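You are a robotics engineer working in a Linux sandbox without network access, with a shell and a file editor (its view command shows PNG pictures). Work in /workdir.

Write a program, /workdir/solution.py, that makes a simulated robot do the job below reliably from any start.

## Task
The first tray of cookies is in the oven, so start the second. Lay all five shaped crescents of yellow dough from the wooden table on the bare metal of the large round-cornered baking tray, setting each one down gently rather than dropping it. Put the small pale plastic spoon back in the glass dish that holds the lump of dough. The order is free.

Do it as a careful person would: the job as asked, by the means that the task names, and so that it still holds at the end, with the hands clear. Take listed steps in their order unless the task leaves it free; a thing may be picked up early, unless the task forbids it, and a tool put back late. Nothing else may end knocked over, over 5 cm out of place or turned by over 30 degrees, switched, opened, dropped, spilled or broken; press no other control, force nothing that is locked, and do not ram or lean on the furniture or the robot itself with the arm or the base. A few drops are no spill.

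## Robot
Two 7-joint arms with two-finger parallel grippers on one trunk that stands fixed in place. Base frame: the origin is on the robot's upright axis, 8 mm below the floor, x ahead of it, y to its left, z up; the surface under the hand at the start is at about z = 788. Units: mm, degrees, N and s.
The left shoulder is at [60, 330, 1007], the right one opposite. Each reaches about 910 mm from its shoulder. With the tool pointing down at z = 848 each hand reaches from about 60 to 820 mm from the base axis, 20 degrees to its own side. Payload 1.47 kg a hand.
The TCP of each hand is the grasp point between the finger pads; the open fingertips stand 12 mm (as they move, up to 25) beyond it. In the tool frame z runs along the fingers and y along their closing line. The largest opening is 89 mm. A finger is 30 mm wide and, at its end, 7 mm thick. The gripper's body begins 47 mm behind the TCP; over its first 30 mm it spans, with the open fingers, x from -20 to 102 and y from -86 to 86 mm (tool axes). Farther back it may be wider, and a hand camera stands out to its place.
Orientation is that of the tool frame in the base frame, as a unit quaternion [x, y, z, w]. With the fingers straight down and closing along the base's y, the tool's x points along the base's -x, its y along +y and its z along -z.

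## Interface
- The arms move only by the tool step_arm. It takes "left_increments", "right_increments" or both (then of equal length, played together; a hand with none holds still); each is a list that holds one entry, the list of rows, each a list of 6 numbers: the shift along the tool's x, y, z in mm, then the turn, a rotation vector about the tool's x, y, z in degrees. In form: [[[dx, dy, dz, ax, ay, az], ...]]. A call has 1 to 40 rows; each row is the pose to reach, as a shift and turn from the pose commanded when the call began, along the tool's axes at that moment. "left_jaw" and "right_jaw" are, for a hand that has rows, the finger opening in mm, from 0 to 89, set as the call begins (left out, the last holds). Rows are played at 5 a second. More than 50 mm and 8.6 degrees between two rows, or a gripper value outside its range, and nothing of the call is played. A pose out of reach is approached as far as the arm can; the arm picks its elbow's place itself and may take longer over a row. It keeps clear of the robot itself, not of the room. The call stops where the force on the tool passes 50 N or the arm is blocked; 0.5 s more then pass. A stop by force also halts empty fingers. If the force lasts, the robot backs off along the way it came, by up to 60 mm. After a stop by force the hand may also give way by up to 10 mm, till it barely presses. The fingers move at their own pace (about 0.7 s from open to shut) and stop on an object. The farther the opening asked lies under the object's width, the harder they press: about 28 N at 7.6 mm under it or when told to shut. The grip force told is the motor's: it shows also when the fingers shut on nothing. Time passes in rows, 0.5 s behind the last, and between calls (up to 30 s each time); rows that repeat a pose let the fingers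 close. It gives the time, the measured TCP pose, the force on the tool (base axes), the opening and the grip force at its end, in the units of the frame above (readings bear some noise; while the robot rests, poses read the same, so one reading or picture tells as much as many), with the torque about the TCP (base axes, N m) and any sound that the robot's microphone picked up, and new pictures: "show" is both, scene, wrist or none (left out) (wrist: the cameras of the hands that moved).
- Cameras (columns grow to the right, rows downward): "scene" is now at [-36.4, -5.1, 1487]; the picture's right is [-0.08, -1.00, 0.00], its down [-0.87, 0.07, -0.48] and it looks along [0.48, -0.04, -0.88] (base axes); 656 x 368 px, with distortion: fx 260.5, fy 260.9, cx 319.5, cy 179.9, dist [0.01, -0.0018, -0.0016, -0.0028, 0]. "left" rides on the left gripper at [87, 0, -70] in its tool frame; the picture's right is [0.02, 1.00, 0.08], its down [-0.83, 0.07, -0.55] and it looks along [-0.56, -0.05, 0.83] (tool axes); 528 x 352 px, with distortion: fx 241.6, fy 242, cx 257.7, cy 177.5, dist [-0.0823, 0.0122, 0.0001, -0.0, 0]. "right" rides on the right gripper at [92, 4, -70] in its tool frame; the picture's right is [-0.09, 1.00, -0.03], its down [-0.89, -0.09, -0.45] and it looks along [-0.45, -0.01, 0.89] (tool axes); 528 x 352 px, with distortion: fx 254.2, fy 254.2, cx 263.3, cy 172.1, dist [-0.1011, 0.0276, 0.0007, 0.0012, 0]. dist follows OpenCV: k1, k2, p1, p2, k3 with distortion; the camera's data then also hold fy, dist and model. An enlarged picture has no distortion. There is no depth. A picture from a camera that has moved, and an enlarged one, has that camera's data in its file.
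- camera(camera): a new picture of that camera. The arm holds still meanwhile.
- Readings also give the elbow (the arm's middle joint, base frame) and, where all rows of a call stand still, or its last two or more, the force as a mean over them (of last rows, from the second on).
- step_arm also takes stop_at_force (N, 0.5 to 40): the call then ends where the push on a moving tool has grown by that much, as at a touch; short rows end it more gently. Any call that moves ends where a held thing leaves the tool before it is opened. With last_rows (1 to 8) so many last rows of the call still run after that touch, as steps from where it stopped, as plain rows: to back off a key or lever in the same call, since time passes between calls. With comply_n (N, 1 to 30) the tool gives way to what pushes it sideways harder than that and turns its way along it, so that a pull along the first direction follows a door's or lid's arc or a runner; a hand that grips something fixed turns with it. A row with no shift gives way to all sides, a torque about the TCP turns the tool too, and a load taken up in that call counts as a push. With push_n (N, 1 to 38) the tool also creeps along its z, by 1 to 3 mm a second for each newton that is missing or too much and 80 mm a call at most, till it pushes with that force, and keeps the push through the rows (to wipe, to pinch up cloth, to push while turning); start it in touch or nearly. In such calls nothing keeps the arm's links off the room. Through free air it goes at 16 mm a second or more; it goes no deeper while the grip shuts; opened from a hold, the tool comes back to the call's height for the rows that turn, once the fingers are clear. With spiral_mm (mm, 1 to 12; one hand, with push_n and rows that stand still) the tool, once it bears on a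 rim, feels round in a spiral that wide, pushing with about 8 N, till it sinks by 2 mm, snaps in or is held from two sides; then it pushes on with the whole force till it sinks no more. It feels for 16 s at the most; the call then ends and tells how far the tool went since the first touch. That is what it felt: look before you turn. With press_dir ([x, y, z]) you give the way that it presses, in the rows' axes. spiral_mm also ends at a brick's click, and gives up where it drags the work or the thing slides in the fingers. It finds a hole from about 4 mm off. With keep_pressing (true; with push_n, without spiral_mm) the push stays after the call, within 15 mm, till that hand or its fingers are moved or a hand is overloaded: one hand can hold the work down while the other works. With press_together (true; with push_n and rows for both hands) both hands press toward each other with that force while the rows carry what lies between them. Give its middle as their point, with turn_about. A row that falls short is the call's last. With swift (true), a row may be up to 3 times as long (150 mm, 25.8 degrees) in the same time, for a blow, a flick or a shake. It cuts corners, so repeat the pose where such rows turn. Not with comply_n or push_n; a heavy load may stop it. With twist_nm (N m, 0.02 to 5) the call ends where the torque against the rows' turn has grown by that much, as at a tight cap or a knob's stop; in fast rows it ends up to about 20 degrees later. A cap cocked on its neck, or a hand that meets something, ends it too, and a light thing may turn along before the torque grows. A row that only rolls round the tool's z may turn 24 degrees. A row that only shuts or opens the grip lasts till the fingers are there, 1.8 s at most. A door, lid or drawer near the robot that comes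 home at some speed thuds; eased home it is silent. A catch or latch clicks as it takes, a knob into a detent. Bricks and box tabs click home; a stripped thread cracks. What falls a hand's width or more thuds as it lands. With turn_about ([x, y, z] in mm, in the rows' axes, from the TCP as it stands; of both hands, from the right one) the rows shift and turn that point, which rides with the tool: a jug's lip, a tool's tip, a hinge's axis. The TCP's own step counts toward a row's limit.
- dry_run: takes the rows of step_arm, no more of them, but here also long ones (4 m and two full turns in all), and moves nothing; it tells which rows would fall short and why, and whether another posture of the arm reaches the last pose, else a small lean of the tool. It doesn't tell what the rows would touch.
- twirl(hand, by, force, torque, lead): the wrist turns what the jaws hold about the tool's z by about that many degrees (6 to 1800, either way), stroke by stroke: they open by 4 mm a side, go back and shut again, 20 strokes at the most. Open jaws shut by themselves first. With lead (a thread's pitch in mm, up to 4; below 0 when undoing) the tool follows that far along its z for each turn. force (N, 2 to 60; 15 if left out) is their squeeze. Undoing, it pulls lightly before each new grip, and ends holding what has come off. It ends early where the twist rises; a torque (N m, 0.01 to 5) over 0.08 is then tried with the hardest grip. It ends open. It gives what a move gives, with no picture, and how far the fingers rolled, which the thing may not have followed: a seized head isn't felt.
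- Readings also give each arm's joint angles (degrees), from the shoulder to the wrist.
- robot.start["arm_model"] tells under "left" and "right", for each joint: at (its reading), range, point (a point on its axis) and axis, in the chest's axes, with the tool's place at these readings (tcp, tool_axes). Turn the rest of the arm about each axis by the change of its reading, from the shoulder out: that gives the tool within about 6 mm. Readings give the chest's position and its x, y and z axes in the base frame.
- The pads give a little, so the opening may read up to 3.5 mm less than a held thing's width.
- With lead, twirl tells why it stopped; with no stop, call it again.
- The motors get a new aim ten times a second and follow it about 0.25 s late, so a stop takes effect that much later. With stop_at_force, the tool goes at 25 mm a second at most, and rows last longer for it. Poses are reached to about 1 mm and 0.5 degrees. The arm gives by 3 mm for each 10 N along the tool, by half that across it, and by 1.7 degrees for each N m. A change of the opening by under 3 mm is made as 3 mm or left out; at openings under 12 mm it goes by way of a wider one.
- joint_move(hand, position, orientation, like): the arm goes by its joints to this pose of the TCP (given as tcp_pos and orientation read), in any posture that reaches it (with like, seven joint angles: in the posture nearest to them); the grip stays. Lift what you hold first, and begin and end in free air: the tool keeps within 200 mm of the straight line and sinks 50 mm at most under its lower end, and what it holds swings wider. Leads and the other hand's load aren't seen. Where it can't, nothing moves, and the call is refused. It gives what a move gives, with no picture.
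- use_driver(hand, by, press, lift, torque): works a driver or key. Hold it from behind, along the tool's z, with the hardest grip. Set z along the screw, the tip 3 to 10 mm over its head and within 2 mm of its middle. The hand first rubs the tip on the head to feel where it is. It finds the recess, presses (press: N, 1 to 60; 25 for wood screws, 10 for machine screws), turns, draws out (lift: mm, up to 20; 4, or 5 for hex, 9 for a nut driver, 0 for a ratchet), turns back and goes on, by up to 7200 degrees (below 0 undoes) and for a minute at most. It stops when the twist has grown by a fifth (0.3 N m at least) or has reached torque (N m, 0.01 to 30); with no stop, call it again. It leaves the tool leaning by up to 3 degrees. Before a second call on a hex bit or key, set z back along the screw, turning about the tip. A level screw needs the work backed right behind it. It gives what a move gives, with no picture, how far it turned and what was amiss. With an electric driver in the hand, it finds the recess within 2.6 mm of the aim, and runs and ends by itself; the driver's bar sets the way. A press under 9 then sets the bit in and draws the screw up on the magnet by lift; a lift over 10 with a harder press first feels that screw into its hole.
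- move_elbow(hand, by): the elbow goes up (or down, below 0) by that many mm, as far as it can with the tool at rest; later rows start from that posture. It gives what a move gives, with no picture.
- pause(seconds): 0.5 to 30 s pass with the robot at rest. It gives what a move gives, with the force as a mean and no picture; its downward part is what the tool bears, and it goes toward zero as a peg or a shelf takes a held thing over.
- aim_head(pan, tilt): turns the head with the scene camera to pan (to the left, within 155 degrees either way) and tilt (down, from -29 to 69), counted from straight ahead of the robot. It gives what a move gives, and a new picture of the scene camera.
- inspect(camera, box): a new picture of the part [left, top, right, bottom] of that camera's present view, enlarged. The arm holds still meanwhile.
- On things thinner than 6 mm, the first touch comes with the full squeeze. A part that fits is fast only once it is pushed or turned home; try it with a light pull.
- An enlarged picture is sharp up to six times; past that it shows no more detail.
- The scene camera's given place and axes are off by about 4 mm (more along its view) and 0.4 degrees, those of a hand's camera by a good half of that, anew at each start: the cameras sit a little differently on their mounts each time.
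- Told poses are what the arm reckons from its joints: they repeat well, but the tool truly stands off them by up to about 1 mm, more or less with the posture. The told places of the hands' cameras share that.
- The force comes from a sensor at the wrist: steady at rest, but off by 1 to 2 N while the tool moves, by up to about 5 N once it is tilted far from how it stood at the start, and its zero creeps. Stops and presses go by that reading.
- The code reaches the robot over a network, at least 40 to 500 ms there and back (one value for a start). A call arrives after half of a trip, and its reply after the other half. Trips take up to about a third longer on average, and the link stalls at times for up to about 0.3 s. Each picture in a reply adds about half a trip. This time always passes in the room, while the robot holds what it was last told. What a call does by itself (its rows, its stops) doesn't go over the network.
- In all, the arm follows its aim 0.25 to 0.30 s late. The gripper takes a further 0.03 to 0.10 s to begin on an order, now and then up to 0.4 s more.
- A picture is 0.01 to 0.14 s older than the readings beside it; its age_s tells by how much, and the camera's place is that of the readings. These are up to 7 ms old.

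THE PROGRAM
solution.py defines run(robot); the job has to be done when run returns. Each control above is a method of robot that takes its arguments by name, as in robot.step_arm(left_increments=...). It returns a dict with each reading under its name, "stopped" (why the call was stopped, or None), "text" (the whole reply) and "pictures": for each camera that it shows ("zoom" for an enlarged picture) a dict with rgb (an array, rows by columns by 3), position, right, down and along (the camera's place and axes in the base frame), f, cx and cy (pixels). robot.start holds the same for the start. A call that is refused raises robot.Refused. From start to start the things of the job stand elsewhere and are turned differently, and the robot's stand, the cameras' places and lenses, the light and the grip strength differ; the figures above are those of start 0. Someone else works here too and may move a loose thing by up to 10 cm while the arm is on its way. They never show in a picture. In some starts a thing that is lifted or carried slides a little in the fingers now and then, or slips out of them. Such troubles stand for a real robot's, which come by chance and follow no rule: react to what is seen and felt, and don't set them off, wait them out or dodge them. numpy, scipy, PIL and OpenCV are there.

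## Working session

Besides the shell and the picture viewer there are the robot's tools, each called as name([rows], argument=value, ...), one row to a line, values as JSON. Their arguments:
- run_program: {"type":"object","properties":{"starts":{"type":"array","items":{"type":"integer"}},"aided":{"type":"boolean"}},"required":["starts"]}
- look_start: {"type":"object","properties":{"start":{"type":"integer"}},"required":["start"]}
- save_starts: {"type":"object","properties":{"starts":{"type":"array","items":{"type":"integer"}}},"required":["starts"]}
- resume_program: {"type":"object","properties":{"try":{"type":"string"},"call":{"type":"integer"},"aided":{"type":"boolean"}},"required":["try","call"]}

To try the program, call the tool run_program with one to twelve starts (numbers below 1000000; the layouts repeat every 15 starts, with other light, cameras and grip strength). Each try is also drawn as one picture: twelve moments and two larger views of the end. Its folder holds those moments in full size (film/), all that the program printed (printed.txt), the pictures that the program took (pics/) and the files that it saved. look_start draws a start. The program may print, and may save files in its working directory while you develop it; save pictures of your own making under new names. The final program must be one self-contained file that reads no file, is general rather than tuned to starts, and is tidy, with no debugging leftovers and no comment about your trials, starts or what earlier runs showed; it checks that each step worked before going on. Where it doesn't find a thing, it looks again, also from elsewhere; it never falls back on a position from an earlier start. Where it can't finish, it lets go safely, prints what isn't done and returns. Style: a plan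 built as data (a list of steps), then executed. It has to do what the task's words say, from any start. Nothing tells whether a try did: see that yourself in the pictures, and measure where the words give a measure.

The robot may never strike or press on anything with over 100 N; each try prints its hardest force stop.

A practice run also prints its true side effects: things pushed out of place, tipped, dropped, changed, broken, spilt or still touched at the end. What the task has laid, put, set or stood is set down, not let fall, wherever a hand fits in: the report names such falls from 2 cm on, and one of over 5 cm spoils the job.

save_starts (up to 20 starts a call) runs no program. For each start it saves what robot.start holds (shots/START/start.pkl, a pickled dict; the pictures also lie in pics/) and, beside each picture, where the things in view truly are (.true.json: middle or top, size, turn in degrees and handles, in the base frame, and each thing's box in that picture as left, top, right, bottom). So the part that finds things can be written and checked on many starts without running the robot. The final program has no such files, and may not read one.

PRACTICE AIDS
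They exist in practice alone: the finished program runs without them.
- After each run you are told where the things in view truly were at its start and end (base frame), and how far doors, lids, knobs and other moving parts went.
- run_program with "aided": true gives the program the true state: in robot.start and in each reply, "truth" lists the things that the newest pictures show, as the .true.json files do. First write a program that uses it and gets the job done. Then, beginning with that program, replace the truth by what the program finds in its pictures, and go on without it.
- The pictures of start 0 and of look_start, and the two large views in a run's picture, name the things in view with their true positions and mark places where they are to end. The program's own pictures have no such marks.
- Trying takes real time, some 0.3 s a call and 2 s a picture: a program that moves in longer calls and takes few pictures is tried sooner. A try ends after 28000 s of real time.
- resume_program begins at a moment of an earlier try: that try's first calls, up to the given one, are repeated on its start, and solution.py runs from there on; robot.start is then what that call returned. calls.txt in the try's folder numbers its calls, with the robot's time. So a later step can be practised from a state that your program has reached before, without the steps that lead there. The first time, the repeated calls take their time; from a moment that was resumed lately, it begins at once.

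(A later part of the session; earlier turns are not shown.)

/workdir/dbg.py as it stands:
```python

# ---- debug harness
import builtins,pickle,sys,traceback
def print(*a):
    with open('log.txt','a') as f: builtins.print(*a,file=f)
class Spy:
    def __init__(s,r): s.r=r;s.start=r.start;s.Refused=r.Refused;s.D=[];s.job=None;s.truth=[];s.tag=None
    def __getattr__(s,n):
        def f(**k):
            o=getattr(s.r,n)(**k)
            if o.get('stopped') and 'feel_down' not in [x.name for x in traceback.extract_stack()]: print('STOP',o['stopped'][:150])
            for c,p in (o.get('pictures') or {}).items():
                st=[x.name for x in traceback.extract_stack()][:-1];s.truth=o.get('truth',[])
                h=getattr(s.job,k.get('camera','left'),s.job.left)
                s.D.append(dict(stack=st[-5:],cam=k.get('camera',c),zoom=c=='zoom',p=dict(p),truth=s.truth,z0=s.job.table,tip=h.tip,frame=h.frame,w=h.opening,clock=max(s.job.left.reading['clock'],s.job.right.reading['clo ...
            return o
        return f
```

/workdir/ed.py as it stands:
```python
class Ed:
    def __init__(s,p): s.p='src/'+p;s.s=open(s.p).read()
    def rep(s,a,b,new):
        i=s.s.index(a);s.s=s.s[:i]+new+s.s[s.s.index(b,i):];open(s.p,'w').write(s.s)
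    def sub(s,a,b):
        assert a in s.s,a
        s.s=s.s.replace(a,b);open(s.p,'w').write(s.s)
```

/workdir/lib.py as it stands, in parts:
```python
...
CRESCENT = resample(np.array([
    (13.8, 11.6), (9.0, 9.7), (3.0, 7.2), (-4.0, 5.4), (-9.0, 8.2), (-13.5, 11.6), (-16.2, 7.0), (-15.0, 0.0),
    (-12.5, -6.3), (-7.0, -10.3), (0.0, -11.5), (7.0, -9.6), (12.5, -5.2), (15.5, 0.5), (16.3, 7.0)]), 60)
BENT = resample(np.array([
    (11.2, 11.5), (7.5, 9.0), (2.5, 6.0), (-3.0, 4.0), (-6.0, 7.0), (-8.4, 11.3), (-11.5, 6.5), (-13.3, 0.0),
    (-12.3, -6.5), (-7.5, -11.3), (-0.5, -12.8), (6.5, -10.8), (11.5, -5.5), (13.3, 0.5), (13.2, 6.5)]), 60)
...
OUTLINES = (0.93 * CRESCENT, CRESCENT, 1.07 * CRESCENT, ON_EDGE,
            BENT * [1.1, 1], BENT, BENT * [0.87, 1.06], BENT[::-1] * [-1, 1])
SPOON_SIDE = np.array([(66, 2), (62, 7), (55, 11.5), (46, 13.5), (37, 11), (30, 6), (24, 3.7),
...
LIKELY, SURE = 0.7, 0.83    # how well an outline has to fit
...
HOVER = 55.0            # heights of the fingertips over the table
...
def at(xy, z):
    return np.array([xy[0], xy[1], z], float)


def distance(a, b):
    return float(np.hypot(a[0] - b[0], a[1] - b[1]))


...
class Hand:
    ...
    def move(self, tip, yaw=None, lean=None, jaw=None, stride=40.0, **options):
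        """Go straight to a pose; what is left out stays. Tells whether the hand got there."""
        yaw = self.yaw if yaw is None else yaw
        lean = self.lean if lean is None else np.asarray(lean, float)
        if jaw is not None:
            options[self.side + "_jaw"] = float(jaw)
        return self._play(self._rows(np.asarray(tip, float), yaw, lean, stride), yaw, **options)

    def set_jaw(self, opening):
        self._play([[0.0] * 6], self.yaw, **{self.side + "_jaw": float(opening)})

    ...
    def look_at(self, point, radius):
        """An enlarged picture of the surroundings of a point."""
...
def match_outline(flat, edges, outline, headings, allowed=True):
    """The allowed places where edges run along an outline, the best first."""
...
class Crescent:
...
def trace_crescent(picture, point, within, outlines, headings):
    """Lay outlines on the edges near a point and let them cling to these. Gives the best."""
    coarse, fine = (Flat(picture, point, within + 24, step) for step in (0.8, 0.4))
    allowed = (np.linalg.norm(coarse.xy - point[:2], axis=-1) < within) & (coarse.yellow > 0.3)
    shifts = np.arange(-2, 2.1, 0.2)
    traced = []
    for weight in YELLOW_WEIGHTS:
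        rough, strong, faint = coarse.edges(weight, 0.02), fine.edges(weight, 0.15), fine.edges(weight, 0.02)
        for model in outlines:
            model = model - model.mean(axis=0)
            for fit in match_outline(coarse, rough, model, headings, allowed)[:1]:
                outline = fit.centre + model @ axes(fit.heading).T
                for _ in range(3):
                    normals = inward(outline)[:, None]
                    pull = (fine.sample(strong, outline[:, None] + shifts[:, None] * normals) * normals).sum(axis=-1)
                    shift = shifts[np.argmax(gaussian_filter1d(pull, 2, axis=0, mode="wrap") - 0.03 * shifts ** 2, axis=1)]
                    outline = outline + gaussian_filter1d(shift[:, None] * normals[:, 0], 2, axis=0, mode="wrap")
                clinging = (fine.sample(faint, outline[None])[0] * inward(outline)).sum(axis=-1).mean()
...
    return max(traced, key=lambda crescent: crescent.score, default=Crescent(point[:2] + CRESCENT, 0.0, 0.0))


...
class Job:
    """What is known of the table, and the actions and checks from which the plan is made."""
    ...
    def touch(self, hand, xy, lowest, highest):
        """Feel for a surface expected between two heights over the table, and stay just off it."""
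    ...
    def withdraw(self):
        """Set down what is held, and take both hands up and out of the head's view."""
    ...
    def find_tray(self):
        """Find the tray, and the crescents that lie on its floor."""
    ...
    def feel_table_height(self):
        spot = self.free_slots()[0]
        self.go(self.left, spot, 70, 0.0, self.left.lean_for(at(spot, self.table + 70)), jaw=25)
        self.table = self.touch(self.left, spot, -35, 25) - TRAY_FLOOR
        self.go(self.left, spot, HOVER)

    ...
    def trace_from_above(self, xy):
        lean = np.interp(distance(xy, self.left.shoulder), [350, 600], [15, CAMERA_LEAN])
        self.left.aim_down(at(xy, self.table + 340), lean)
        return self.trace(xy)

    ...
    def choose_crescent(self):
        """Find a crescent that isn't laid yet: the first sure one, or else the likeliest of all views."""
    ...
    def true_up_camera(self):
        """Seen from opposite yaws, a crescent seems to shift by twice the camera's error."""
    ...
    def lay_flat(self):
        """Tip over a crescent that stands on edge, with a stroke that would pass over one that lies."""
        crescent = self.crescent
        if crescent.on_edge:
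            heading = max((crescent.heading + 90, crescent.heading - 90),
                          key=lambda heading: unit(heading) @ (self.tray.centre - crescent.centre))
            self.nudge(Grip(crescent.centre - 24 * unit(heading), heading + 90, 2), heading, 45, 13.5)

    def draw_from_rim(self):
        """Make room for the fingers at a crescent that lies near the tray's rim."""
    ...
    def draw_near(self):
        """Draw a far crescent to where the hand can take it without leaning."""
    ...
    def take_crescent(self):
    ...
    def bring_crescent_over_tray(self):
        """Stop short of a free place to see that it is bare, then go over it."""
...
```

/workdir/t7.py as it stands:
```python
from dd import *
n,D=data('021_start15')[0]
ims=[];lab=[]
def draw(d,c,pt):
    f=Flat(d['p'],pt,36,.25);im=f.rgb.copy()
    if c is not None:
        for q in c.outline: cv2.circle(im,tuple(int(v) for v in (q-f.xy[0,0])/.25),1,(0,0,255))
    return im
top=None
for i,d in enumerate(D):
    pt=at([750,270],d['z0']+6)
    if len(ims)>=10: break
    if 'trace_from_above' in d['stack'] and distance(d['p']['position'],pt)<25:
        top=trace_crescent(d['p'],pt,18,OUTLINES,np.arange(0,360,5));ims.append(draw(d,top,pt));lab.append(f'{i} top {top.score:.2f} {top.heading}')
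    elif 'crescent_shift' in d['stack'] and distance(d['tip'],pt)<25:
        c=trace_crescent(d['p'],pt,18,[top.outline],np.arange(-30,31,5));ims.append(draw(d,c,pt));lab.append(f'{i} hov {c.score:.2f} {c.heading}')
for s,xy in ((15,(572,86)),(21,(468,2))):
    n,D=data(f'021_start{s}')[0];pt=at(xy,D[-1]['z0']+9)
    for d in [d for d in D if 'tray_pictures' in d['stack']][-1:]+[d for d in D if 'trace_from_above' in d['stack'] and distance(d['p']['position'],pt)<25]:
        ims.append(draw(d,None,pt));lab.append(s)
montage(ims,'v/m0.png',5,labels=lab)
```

View /workdir/v/m0.png

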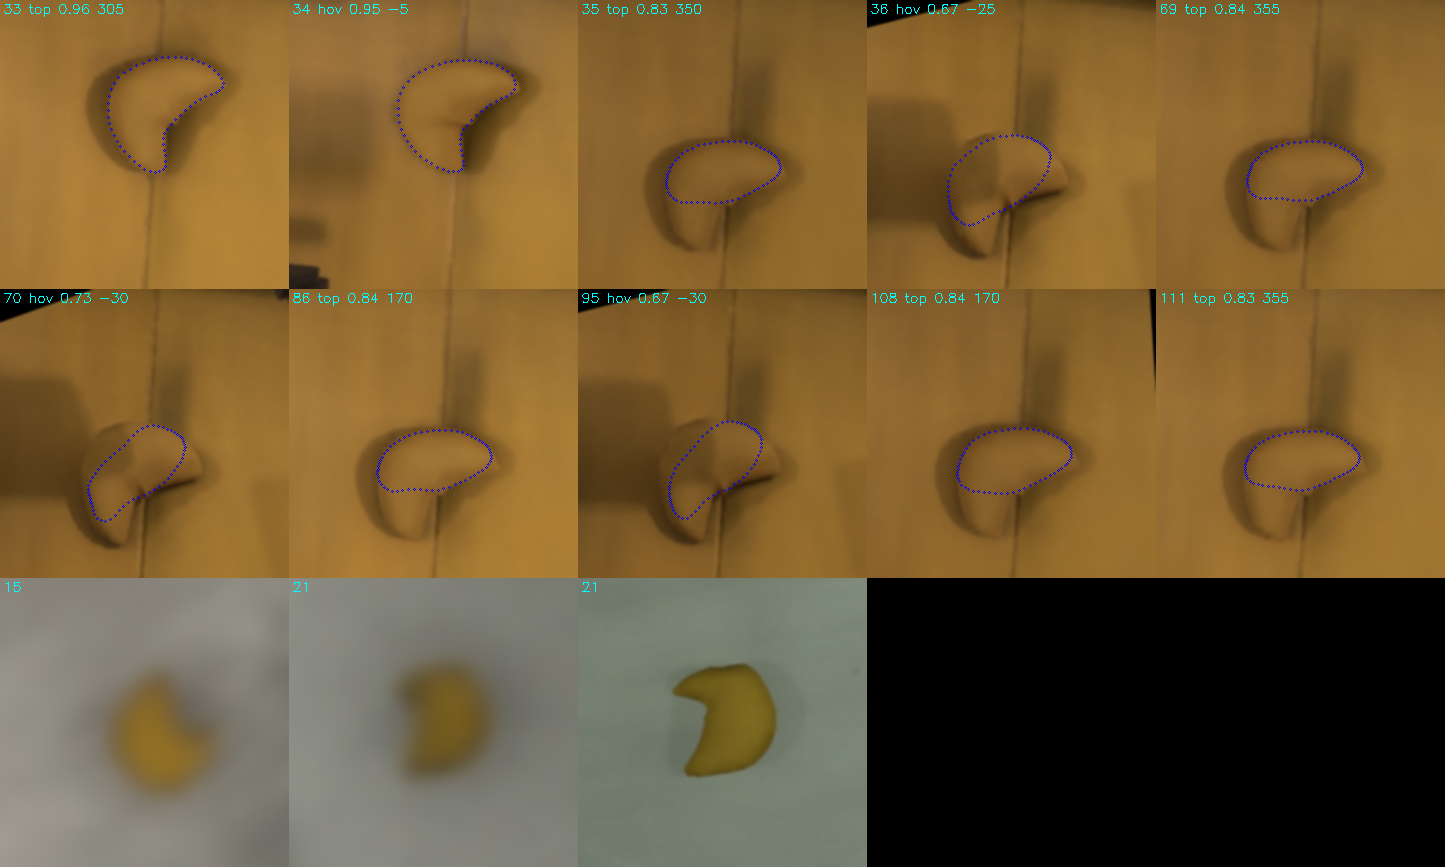

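```bash
cd /workdir && python - <<'E'
from ed import Ed
e=Ed('a_head.py')
e.sub("1.07 * CRESCENT, ON_EDGE,\n            BENT * [1.1, 1], BENT, BENT * [0.87, 1.06], BENT[::-1] * [-1, 1])","1.07 * CRESCENT, CRESCENT * [1.1, 0.93],\n            BENT * [1.1, 1], BENT, BENT * [0.87, 1.06], BENT[::-1] * [-1, 1], ON_EDGE)")
e=Ed('c_see.py')
e.sub("                traced.append(Crescent(outline, fit.heading, (fit.score + 2 * clinging) / 3))\n","""                crescent = Crescent(outline, fit.heading, (fit.score + 2 * clinging) / 3)
                if model is ON_EDGE:    # a plain oval also fits a knot in the wood, or half a crescent
                    crescent.score -= 0.12
                traced.append(crescent)
""")
e.sub("""            model = model - model.mean(axis=0)
            for fit in match_outline(coarse, rough, model, headings, allowed)[:1]:
                outline = fit.centre + model @""","""            centred = model - model.mean(axis=0)
            for fit in match_outline(coarse, rough, centred, headings, allowed)[:1]:
                outline = fit.centre + centred @""")
E
sh build.sh; python t7.py; cat > ex13.py <<'E'

def run(robot):
    robot=Spy(robot);J=robot.job=Job(robot);L=J.left
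    def tru(tag):
        robot.tag=tag;L.look_at(P,40);robot.tag=None
        T=np.array([t['centre'] for t in robot.truth if 'cres' in t['name']]).reshape(-1,3)
        return T[np.argmin(np.linalg.norm(T-P,axis=1))] if len(T) else np.full(3,np.nan)
    try:
        J.withdraw();J.find_tray();J.feel_table_height();J.choose_crescent();J.true_up_camera()
        n=0
        for k in range(5):
            J.withdraw();J.find_tray();J.choose_crescent()
            for rep in range(3):
              try:
                n+=1;V=('fast','slow')[n%2];globals()['SQUEEZE']=(10,8,7)[rep]
                if rep: J.crescent=J.trace_from_above(c2[:2])
                else: J.draw_near();J.draw_from_rim()
                if J.crescent.on_edge:
                    J.lay_flat();print('T toppled',not J.crescent.on_edge,round(J.crescent.score,2))
                if J.crescent.score<LIKELY: print('lost');break
                J.take_crescent();w=L.opening
                if not rep: J.bring_crescent_over_tray()
                J.touch(L,L.tip,-3,15);P=at(L.tip,J.table+9);c0=tru('down');L.set_jaw(w+13);J.taken_from.clear();c1=tru('open')
                if V=='slow': L.move(L.tip+[0,0,14],stride=.35)
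                L.move(at(L.tip,J.table+HOVER),stride=5);c2=tru('up')
                if distance(c0,c1)<2.5 and distance(c1,c2)<2: print(V,'clean',rep)
                else: print(V,f'rep{rep} {w} op {distance(c0,c1):.0f} up {distance(c1,c2):.0f} z {c2[2]-J.table:.0f}')
              except Trouble as t: print(rep,t);break
        robot.aim_head(pan=120,tilt=-20)
        for h in (L,J.right): h.move(h.shoulder+[500,0,250],0,[30,0]);h.move(h.shoulder+[650,0,450],0,[110,0])
    except Exception: print(traceback.format_exc()[-600:])
    pickle.dump([d for d in robot.D if d['tag'] or 'trace_from_above' in d['stack']],open('data.pkl','wb'))
E
cat lib.py dbg.py ex13.py > solution.py
```

```text
(no output)
```

View /workdir/v/m0.png

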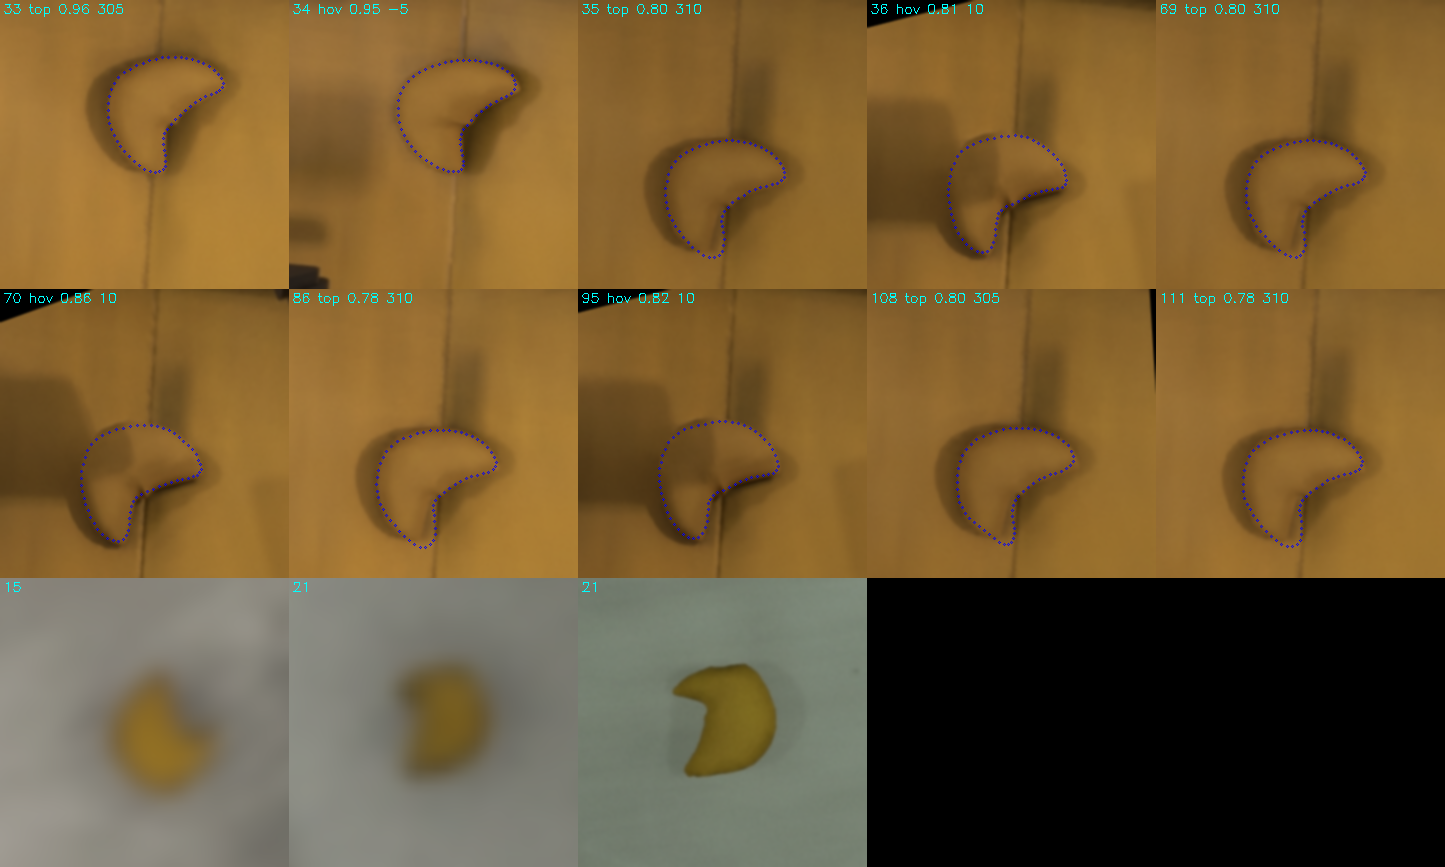

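run_program(starts=[2,10,11,12,13,17], aided=true)

```text
start 2: the program ran to its end; ended at 437 s after 269 calls; force stops 0; side effects: none; picture: runs/022_start2/film.png
truly, at the start (base frame, mm): dough crescent middle [322.0, 303.0, 791.0]; round-cornered baking tray middle [551.0, -17.0, 801.0], turned -81.0 degrees; dough crescent middle [476.0, 212.0, 791.0]; dough crescent middle [631.0, 282.0, 791.0]; dough crescent middle [719.0, 345.0, 791.0]; dough crescent middle [295.0, 243.0, 791.0]; plastic spoon middle [316.0, -455.0, 788.0], turned -91.0 degrees; glass dish middle [541.0, -422.0, 807.0], turned -80.0 degrees
truly, at the end (base frame, mm): round-cornered baking tray middle [551.0, -17.0, 801.0], turned -81.0 degrees; dough crescent middle [475.0, 211.0, 792.0]; dough crescent middle [453.0, 17.0, 795.0]

start 10: the program ran to its end; ended at 611 s after 359 calls; force stops 0; side effects: none; picture: runs/022_start10/film.png
truly, at the start (base frame, mm): dough crescent middle [360.0, 337.0, 794.0]; round-cornered baking tray middle [567.0, 30.0, 803.0], turned 95.0 degrees; dough crescent middle [544.0, 288.0, 794.0]; dough crescent middle [592.0, 338.0, 793.0]; dough crescent middle [733.0, 360.0, 794.0]; dough crescent middle [483.0, 390.0, 794.0]; plastic spoon middle [328.0, -541.0, 790.0], turned -68.0 degrees; glass dish middle [567.0, -366.0, 810.0], turned -66.0 degrees; dough bit middle [536.0, -349.0, 798.0]; dough bit middle [568.0, -339.0, 797.0]; dough lump middle [582.0, -386.0, 808.0]
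truly, at the end (base frame, mm): round-cornered baking tray middle [567.0, 30.0, 803.0], turned 95.0 degrees; dough crescent middle [463.0, 70.0, 800.0]; dough crescent middle [400.0, 95.0, 799.0]

start 11: the program ran to its end; ended at 593 s after 364 calls; force stops 0; side effects: none; picture: runs/022_start11/film.png
truly, at the start (base frame, mm): dough crescent middle [344.0, 273.0, 795.0]; round-cornered baking tray middle [575.0, -103.0, 804.0], turned -94.0 degrees; dough crescent middle [542.0, 278.0, 795.0]; dough crescent middle [511.0, 151.0, 795.0]; dough crescent middle [628.0, 264.0, 795.0]; dough crescent middle [451.0, 277.0, 795.0]; plastic spoon middle [241.0, -375.0, 791.0], turned 44.0 degrees; glass dish middle [608.0, -498.0, 811.0], turned -108.0 degrees; dough bit middle [596.0, -465.0, 799.0]; dough bit middle [627.0, -480.0, 798.0]
truly, at the end (base frame, mm): dough crescent middle [609.0, -140.0, 799.0]; round-cornered baking tray middle [575.0, -103.0, 804.0], turned -94.0 degrees; dough crescent middle [560.0, -34.0, 800.0]; dough crescent middle [486.0, -34.0, 799.0]; dough crescent middle [602.0, -46.0, 799.0]

start 12: the program ran to its end; ended at 534 s after 331 calls; force stops 0; side effects: none; picture: runs/022_start12/film.png
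truly, at the start (base frame, mm): dough crescent middle [307.0, 320.0, 786.0]; round-cornered baking tray middle [600.0, -26.0, 795.0], turned -83.0 degrees; dough crescent middle [720.0, 263.0, 786.0]; dough crescent middle [533.0, 345.0, 786.0]; dough crescent middle [525.0, 270.0, 786.0]; dough crescent middle [258.0, 229.0, 786.0]; plastic spoon middle [339.0, -330.0, 782.0], turned -1.0 degrees; glass dish middle [618.0, -466.0, 802.0], turned -64.0 degrees
truly, at the end (base frame, mm): dough crescent middle [490.0, -21.0, 791.0]; round-cornered baking tray middle [600.0, -26.0, 795.0], turned -83.0 degrees; dough crescent middle [419.0, 21.0, 790.0]
truly, parts that move: mixer speed slider slides from 0 (shut) to 24 (open) mm: 0 at the start, 0 to 0 on the way, 0 at the end

start 13: the program ran to its end; ended at 631 s after 348 calls; force stops 0; side effects: none; picture: runs/022_start13/film.png
truly, at the start (base frame, mm): dough crescent middle [562.0, 162.0, 793.0]; round-cornered baking tray middle [594.0, -132.0, 802.0], turned -92.0 degrees; dough crescent middle [460.0, 231.0, 793.0]; dough crescent middle [812.0, 135.0, 793.0]; dough crescent middle [764.0, 198.0, 793.0]; dough crescent middle [329.0, 169.0, 793.0]; plastic spoon middle [288.0, -369.0, 789.0], turned -33.0 degrees; glass dish middle [662.0, -554.0, 809.0], turned -57.0 degrees
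truly, at the end (base frame, mm): dough crescent middle [556.0, -97.0, 797.0]; round-cornered baking tray middle [594.0, -132.0, 802.0], turned -92.0 degrees; dough crescent middle [635.0, -53.0, 798.0]; dough crescent middle [745.0, 148.0, 793.0]; dough crescent middle [428.0, -67.0, 798.0]; dough crescent middle [506.0, -49.0, 797.0]; plastic spoon middle [288.0, -369.0, 789.0], turned -33.0 degrees

start 17: the program ran to its end; ended at 610 s after 359 calls; force stops 0; side effects: none; picture: runs/022_start17/film.png
truly, at the start (base frame, mm): dough crescent middle [322.0, 303.0, 791.0]; round-cornered baking tray middle [551.0, -17.0, 801.0], turned -81.0 degrees; dough crescent middle [476.0, 212.0, 791.0]; dough crescent middle [631.0, 282.0, 791.0]; dough crescent middle [719.0, 345.0, 791.0]; dough crescent middle [295.0, 243.0, 791.0]; plastic spoon middle [316.0, -455.0, 788.0], turned -91.0 degrees; glass dish middle [541.0, -422.0, 807.0], turned -80.0 degrees
truly, at the end (base frame, mm): dough crescent middle [446.0, 23.0, 796.0]; round-cornered baking tray middle [551.0, -17.0, 801.0], turned -81.0 degrees; dough crescent middle [615.0, 27.0, 795.0]; dough crescent middle [505.0, 42.0, 795.0]; dough crescent middle [569.0, -27.0, 796.0]; dough crescent middle [374.0, 17.0, 796.0]
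```

```bash
cd /workdir && R=$(ls runs | tail -1 | cut -c1-3); cat runs/$R*/log.txt | sort | uniq -c | cut -c4-140
```

```text
   1 0 the crescent has stayed on the table
   1 0 the crescent isn't where it was pushed to
   1 1 the crescent isn't where it was pushed to
   1 1 the crescent no longer lies as it did
   6 2 the crescent isn't where it was pushed to
   1 2 the left hand didn't get to [525.  75.]: stopped in row 3 (left hand): the held thing left the tool; the commanded pose is now the
   1 2 the left hand didn't get to [548.  38.]: stopped in row 2 (left hand): the held thing left the tool; the commanded pose is now the
   1 2 the left hand didn't get to [572. -29.]: stopped in row 3 (left hand): the held thing left the tool; the commanded pose is now the
   1 2 the left hand didn't get to [612.  17.]: stopped in row 3 (left hand): the held thing left the tool; the commanded pose is now the
   1 2 the left hand didn't get to [635.  47.]: stopped in row 1 (left hand): the held thing left the tool; the commanded pose is now the
   1 STOP stopped in row 1 (left hand): the held thing left the tool; the commanded pose is now the measured one
   1 STOP stopped in row 2 (left hand): the held thing left the tool; the commanded pose is now the measured one
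   3 STOP stopped in row 3 (left hand): the held thing left the tool; the commanded pose is now the measured one
  10 fast clean 0
   9 fast clean 1
   2 fast clean 2
   1 fast rep0 20.0 op 4 up 12 z 11
   1 fast rep0 22.0 op 4 up 0 z 8
   1 fast rep0 22.1 op 3 up 0 z 8
   1 fast rep0 22.8 op 4 up 9 z 14
   1 fast rep1 15.2 op 3 up 0 z 10
   1 fast rep1 15.7 op 3 up 6 z 10
   1 fast rep1 15.7 op 7 up 3 z 12
   1 fast rep1 15.9 op 5 up 1 z 10
   1 fast rep1 17.9 op 4 up 13 z 12
   1 fast rep2 12.0 op 2 up 9 z 11
   1 fast rep2 13.1 op 4 up 0 z 11
   1 fast rep2 13.1 op 4 up 0 z 9
   1 fast rep2 13.2 op 4 up 0 z 11
   1 fast rep2 15.2 op 5 up 0 z 10
   7 slow clean 0
   5 slow clean 1
   2 slow clean 2
   1 slow rep0 20.0 op 3 up 17 z 8
   1 slow rep0 21.9 op 4 up 16 z 9
   1 slow rep0 22.1 op 5 up 20 z 8
   1 slow rep0 22.4 op 4 up 17 z 9
   1 slow rep0 22.7 op 4 up 16 z 9
   1 slow rep0 22.8 op 4 up 15 z 9
   1 slow rep0 22.8 op 4 up 18 z 9
   1 slow rep1 12.9 op 4 up 0 z 10
   1 slow rep1 14.4 op 3 up 0 z 8
   1 slow rep1 15.2 op 3 up 7 z 11
   1 slow rep1 15.7 op 5 up 6 z 9
   1 slow rep1 16.0 op 4 up 0 z 9
   1 slow rep1 16.4 op 7 up 3 z 10
   1 slow rep1 16.8 op 4 up 0 z 10
   1 slow rep2 10.2 op 3 up 0 z 11
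   1 slow rep2 10.4 op 4 up 1 z 11
   1 slow rep2 12.9 op 4 up 0 z 10
   1 slow rep2 13.5 op 6 up 7 z 10
   1 slow rep2 13.6 op 3 up 0 z 10
   1 slow rep2 14.7 op 4 up 0 z 10
```

```bash
cd /workdir && cat build.sh && wc -l src/*.py && cat src/a_head.py src/b_hand.py
```

```text
cat src/[a-d]_*.py > lib.py
if [ "$1" = final ]; then cp lib.py solution.py; else cat lib.py dbg.py spy.py > solution.py; fi
python -c "import solution"
   65 src/a_head.py
  177 src/b_hand.py
  220 src/c_see.py
  397 src/d_job.py
  859 total
"""Lay the five dough crescents on the baking tray and put the spoon back in the glass dish.

Things are found in pictures that are laid flat on the table's plane. The cue is how
yellow a place is: dough most, then wood, then glass over wood, and metal or plastic least.
Heights are found by touch. Units are mm, degrees and N, in the base frame.
"""
from contextlib import suppress
from dataclasses import dataclass
from itertools import product
from typing import Callable, Optional

import cv2
import numpy as np
from scipy.ndimage import gaussian_filter1d, maximum_filter
from scipy.signal import resample
from scipy.spatial.transform import Rotation

# The robot.
SHOULDERS = {"left": np.array([60.0, 330.0, 1007.0]), "right": np.array([60.0, -330.0, 1007.0])}
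STRETCH = 640.0         # shoulder to wrist, with the arm nearly straight
WRIST_ASIDE = 76.0      # the wrist's distance from the tool's axis
WRIST_BEHIND = 273.0    # the wrist's distance behind the fingertips
UPRIGHT_REACH = 712.0   # shoulder to fingertips on the table, level, with the fingers about upright
TIP = 25.5              # the nearly shut fingertips stand this far beyond the TCP
PAD_WIDTH = 30.0
FINGER = 10.0           # a finger's thickness a little above its tip
WIDE_OPEN = 89.0
CAMERA_LEAN = 30.0      # with the fingers leaning ahead so far, the hand's camera looks down
TOUCH_FORCE = 3.5

# The things, roughly.
TABLE_MIDDLE = np.array([560.0, -100.0])
TABLE_HEIGHT = 785.0
TRAY_LENGTH, TRAY_WIDTH, TRAY_HEIGHT, TRAY_FLOOR = 600.0, 400.0, 30.0, 3.0
DISH_RADIUS, DISH_HEIGHT = 114.0, 43.0
CRESCENTS = 5
CRESCENT_WAIST = 6.0    # the height at which a crescent is widest

# Outlines, anticlockwise: a crescent as shaped, one that a grip has bent, one on edge, and half a spoon.
CRESCENT = resample(np.array([
    (13.8, 11.6), (9.0, 9.7), (3.0, 7.2), (-4.0, 5.4), (-9.0, 8.2), (-13.5, 11.6), (-16.2, 7.0), (-15.0, 0.0),
    (-12.5, -6.3), (-7.0, -10.3), (0.0, -11.5), (7.0, -9.6), (12.5, -5.2), (15.5, 0.5), (16.3, 7.0)]), 60)
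BENT = resample(np.array([
    (11.2, 11.5), (7.5, 9.0), (2.5, 6.0), (-3.0, 4.0), (-6.0, 7.0), (-8.4, 11.3), (-11.5, 6.5), (-13.3, 0.0),
    (-12.3, -6.5), (-7.5, -11.3), (-0.5, -12.8), (6.5, -10.8), (11.5, -5.5), (13.3, 0.5), (13.2, 6.5)]), 60)
ON_EDGE = resample(np.array([(14.5, 0.0), (0.0, 7.0), (-14.5, 0.0), (0.0, -7.0)]), 60)
OUTLINES = (0.93 * CRESCENT, CRESCENT, 1.07 * CRESCENT, CRESCENT * [1.1, 0.93],
            BENT * [1.1, 1], BENT, BENT * [0.87, 1.06], BENT[::-1] * [-1, 1], ON_EDGE)
SPOON_SIDE = np.array([(66, 2), (62, 7), (55, 11.5), (46, 13.5), (37, 11), (30, 6), (24, 3.7),
                       (0, 4.7), (-30, 6), (-64, 8), (-66, 5)])
LIKELY, SURE = 0.7, 0.83    # how well an outline has to fit

# Where the hands' cameras look from, in turn: x, y and the height over the table.
LEFT_VIEWS = [(560, 270, 450), (400, 300, 340), (720, 260, 320), (450, 100, 400), (560, 430, 360)]
RIGHT_VIEWS = [(560, -450, 480), (370, -490, 430), (700, -450, 430), (400, -280, 450), (480, -680, 450)]

# The handling.
SLOTS = [(along, across) for across in (60, -10) for along in (95, 30, -35, -100, -165)]    # on the tray
HOVER = 55.0            # heights of the fingertips over the table
CARRY = 41.0
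PLAY = 9.0              # the fingers come down this much wider than a crescent
SQUEEZE = 8.5           # the dough is soft: it gives this much before it is held
LEAST_OPENING = 12.5
TRIES = 6


class Trouble(Exception):
    """A step has not worked as it should."""


# ---------------------------------------------------------------- geometry

def unit(heading):
    return np.array([np.cos(np.radians(heading)), np.sin(np.radians(heading))])


def heading_of(vector):
    return float(np.degrees(np.arctan2(vector[1], vector[0])))


def axes(heading):
    """The columns are the directions along and across a heading."""
    return np.column_stack([unit(heading), unit(heading + 90)])


def at(xy, z):
    return np.array([xy[0], xy[1], z], float)


def distance(a, b):
    return float(np.hypot(a[0] - b[0], a[1] - b[1]))


def is_near(xy, places, within):
    return any(distance(xy, place) < within for place in places)


def tool_axes(yaw, lean):
    """Fingers down with the camera toward yaw, then leant by the level vector lean."""
    leaning = Rotation.from_rotvec([lean[1], -lean[0], 0.0], degrees=True)
    return (leaning * Rotation.from_euler("xz", [180.0, yaw], degrees=True)).as_matrix()


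def project(picture, points):
    """The pixels at which points of the base frame appear."""
    rays = np.asarray(points, float) - picture["position"]
    depth = np.maximum(rays @ picture["along"], 1.0)
    x = np.clip(rays @ picture["right"] / depth, -2.0, 2.0)
    y = np.clip(rays @ picture["down"] / depth, -1.5, 1.5)
    k1, k2, p1, p2, k3 = picture.get("dist", np.zeros(5))
    r2 = x * x + y * y
    gain = 1 + r2 * (k1 + r2 * (k2 + r2 * k3))
    u = x * gain + 2 * p1 * x * y + p2 * (r2 + 2 * x * x)
    v = y * gain + 2 * p2 * x * y + p1 * (r2 + 2 * y * y)
    return np.stack([picture["f"] * u + picture["cx"],
                     picture.get("fy", picture["f"]) * v + picture["cy"]], axis=-1)


# ---------------------------------------------------------------- the hands

class Hand:
    """One arm with its camera. A pose is the fingertips' place, a yaw and a lean."""

    def __init__(self, robot, side):
        self.robot, self.side = robot, side
        self.shoulder = SHOULDERS[side]
        self.tcp, self.frame = self._measured(robot.start)
        self.lean = np.zeros(2)
        # The yaw is counted on from the side on which the last joint has room to turn.
        roll = robot.start[side + "_joint angles"][6] * robot.start["arm_model"][side]["axis"][6][2]
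        self.yaw = roll + (heading_of(self.frame[:, 0]) - roll + 180) % 360 - 180
        # The camera's data in the tool's axes, from the fingertips.
        picture = robot.start["pictures"][side]
        self.camera = {**picture, **{name: picture[name] @ self.frame for name in ("right", "down", "along")},
                       "position": (picture["position"] - self.tip) @ self.frame}
        self.camera_error = np.zeros(3)
        self.reading = robot.start

    def _measured(self, reply):
        return (np.array(reply[self.side + "_tcp_pos"], float),
                Rotation.from_quat(reply[self.side + "_orientation"]).as_matrix())

    @property
    def tip(self):
        return self.tcp + TIP * self.frame[:, 2]

    @property
    def opening(self):
        return self.reading[self.side + "_width"]

    def lean_for(self, tip):
        """The least outward lean with which the fingertips reach a place."""
        out = np.asarray(tip) - self.shoulder
        for angle in np.arange(0.0, 30.0, 0.5):
            cos, sin = unit(angle)
            wrist = (np.hypot(out[0], out[1]) - WRIST_BEHIND * sin - WRIST_ASIDE * cos,
                     out[2] + WRIST_BEHIND * cos - WRIST_ASIDE * sin)
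            if np.hypot(*wrist) <= STRETCH:
                break
        return angle * unit(heading_of(out))

    def yaw_along(self, heading, place):
        """The one of the two yaws along a line that has the camera away from the shoulder."""
        outward = heading_of(np.asarray(place)[:2] - self.shoulder[:2])
        return outward + (heading - outward + 90) % 180 - 90

    def _rows(self, tip, yaw, lean, stride):
        turn = np.hypot(yaw - self.yaw, np.linalg.norm(lean - self.lean))
        count = int(np.clip(np.ceil(max(np.linalg.norm(tip - self.tip) / stride, turn / 7.5)), 1, 40))
        rows = []
        for part in np.arange(1, count + 1) / count:
            frame = tool_axes(self.yaw + part * (yaw - self.yaw), self.lean + part * (lean - self.lean))
            tcp = self.tip + part * (tip - self.tip) - TIP * frame[:, 2]
            turn = Rotation.from_matrix(self.frame.T @ frame).as_rotvec(degrees=True)
            rows.append([*(self.frame.T @ (tcp - self.tcp)).tolist(), *turn.tolist()])
        return rows

    def _play(self, rows, yaw, **options):
        """Play rows and keep track of the pose. Tells whether the last row was reached."""
        self.reading = self.robot.step_arm(**{self.side + "_increments": [rows]}, **options)
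        aim = self.tcp + self.frame @ rows[-1][:3]
        aim_frame = self.frame @ Rotation.from_rotvec(rows[-1][3:], degrees=True).as_matrix()
        tcp, frame = self._measured(self.reading)
        twist = Rotation.from_matrix(frame @ aim_frame.T).as_rotvec(degrees=True)
        reached = not self.reading["stopped"] and np.linalg.norm(tcp - aim) < 5 and np.linalg.norm(twist) < 3
        # Readings scatter about the commanded pose, so they only nudge the reckoning.
        trust = 0.3 if reached else 1.0
        self.tcp = aim + trust * (tcp - aim)
        self.frame = Rotation.from_rotvec(trust * twist, degrees=True).as_matrix() @ aim_frame
        fingers = self.frame[:, 2]
        self.lean = np.degrees(np.arccos(min(1.0, -fingers[2]))) * unit(heading_of(fingers))
        self.yaw = yaw - heading_of(tool_axes(yaw, self.lean).T @ self.frame[:, 0])
        return reached

    def move(self, tip, yaw=None, lean=None, jaw=None, stride=40.0, **options):
        """Go straight to a pose; what is left out stays. Tells whether the hand got there."""
        yaw = self.yaw if yaw is None else yaw
        lean = self.lean if lean is None else np.asarray(lean, float)
        if jaw is not None:
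            options[self.side + "_jaw"] = float(jaw)
        return self._play(self._rows(np.asarray(tip, float), yaw, lean, stride), yaw, **options)

    def set_jaw(self, opening):
        self._play([[0.0] * 6], self.yaw, **{self.side + "_jaw": float(opening)})

    def feel_down(self, xy, lowest):
        """Sink slowly till something is touched. Gives the fingertips' height there, or None."""
        self.move(at(xy, lowest), stride=1.5, stop_at_force=TOUCH_FORCE)
        return self.tip[2] if self.reading["stopped"] else None

    def _corrected(self, picture):
        return {**picture, "position": picture["position"] - self.frame @ self.camera_error}

    def look(self):
        """The picture from where the hand stands."""
        return self._corrected(self.robot.camera(camera=self.side)["pictures"][self.side])

    def look_at(self, point, radius):
        """An enlarged picture of the surroundings of a point."""
        size = np.array(self.camera["rgb"].shape[1::-1])
        ring = np.array([point + at(radius * unit(angle), 0) for angle in range(0, 360, 30)])
        pixels = project(self.camera, (ring - self.tip) @ self.frame)
        low = np.clip(pixels.min(axis=0), 0, size - 24)
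        high = np.clip(pixels.max(axis=0), low + 24, size)
        reply = self.robot.inspect(camera=self.side, box=[int(v) for v in (*low, *high)])
        return self._corrected(reply["pictures"]["zoom"])

    def aim_down(self, place, lean=CAMERA_LEAN):
        """Bring the camera to a place in free air, looking down."""
        self.move(place - tool_axes(0.0, [lean, 0.0]) @ self.camera["position"], 0.0, [lean, 0.0], WIDE_OPEN)
        self._unwind()

    def _unwind(self):
        """The upper arm twists little by little, which would run the shoulder into its stop."""
        joints = self.reading[self.side + "_joint angles"]
        if abs(joints[2]) > 35:
            with suppress(self.robot.Refused):
                self.reading = self.robot.joint_move(
                    hand=self.side, position=self.tcp.tolist(),
                    orientation=Rotation.from_matrix(self.frame).as_quat().tolist(),
                    like=[joints[0] + joints[2], joints[1], 0.0, joints[3], 0.0, *joints[5:]])
                self.tcp, self.frame = self._measured(self.reading)
```

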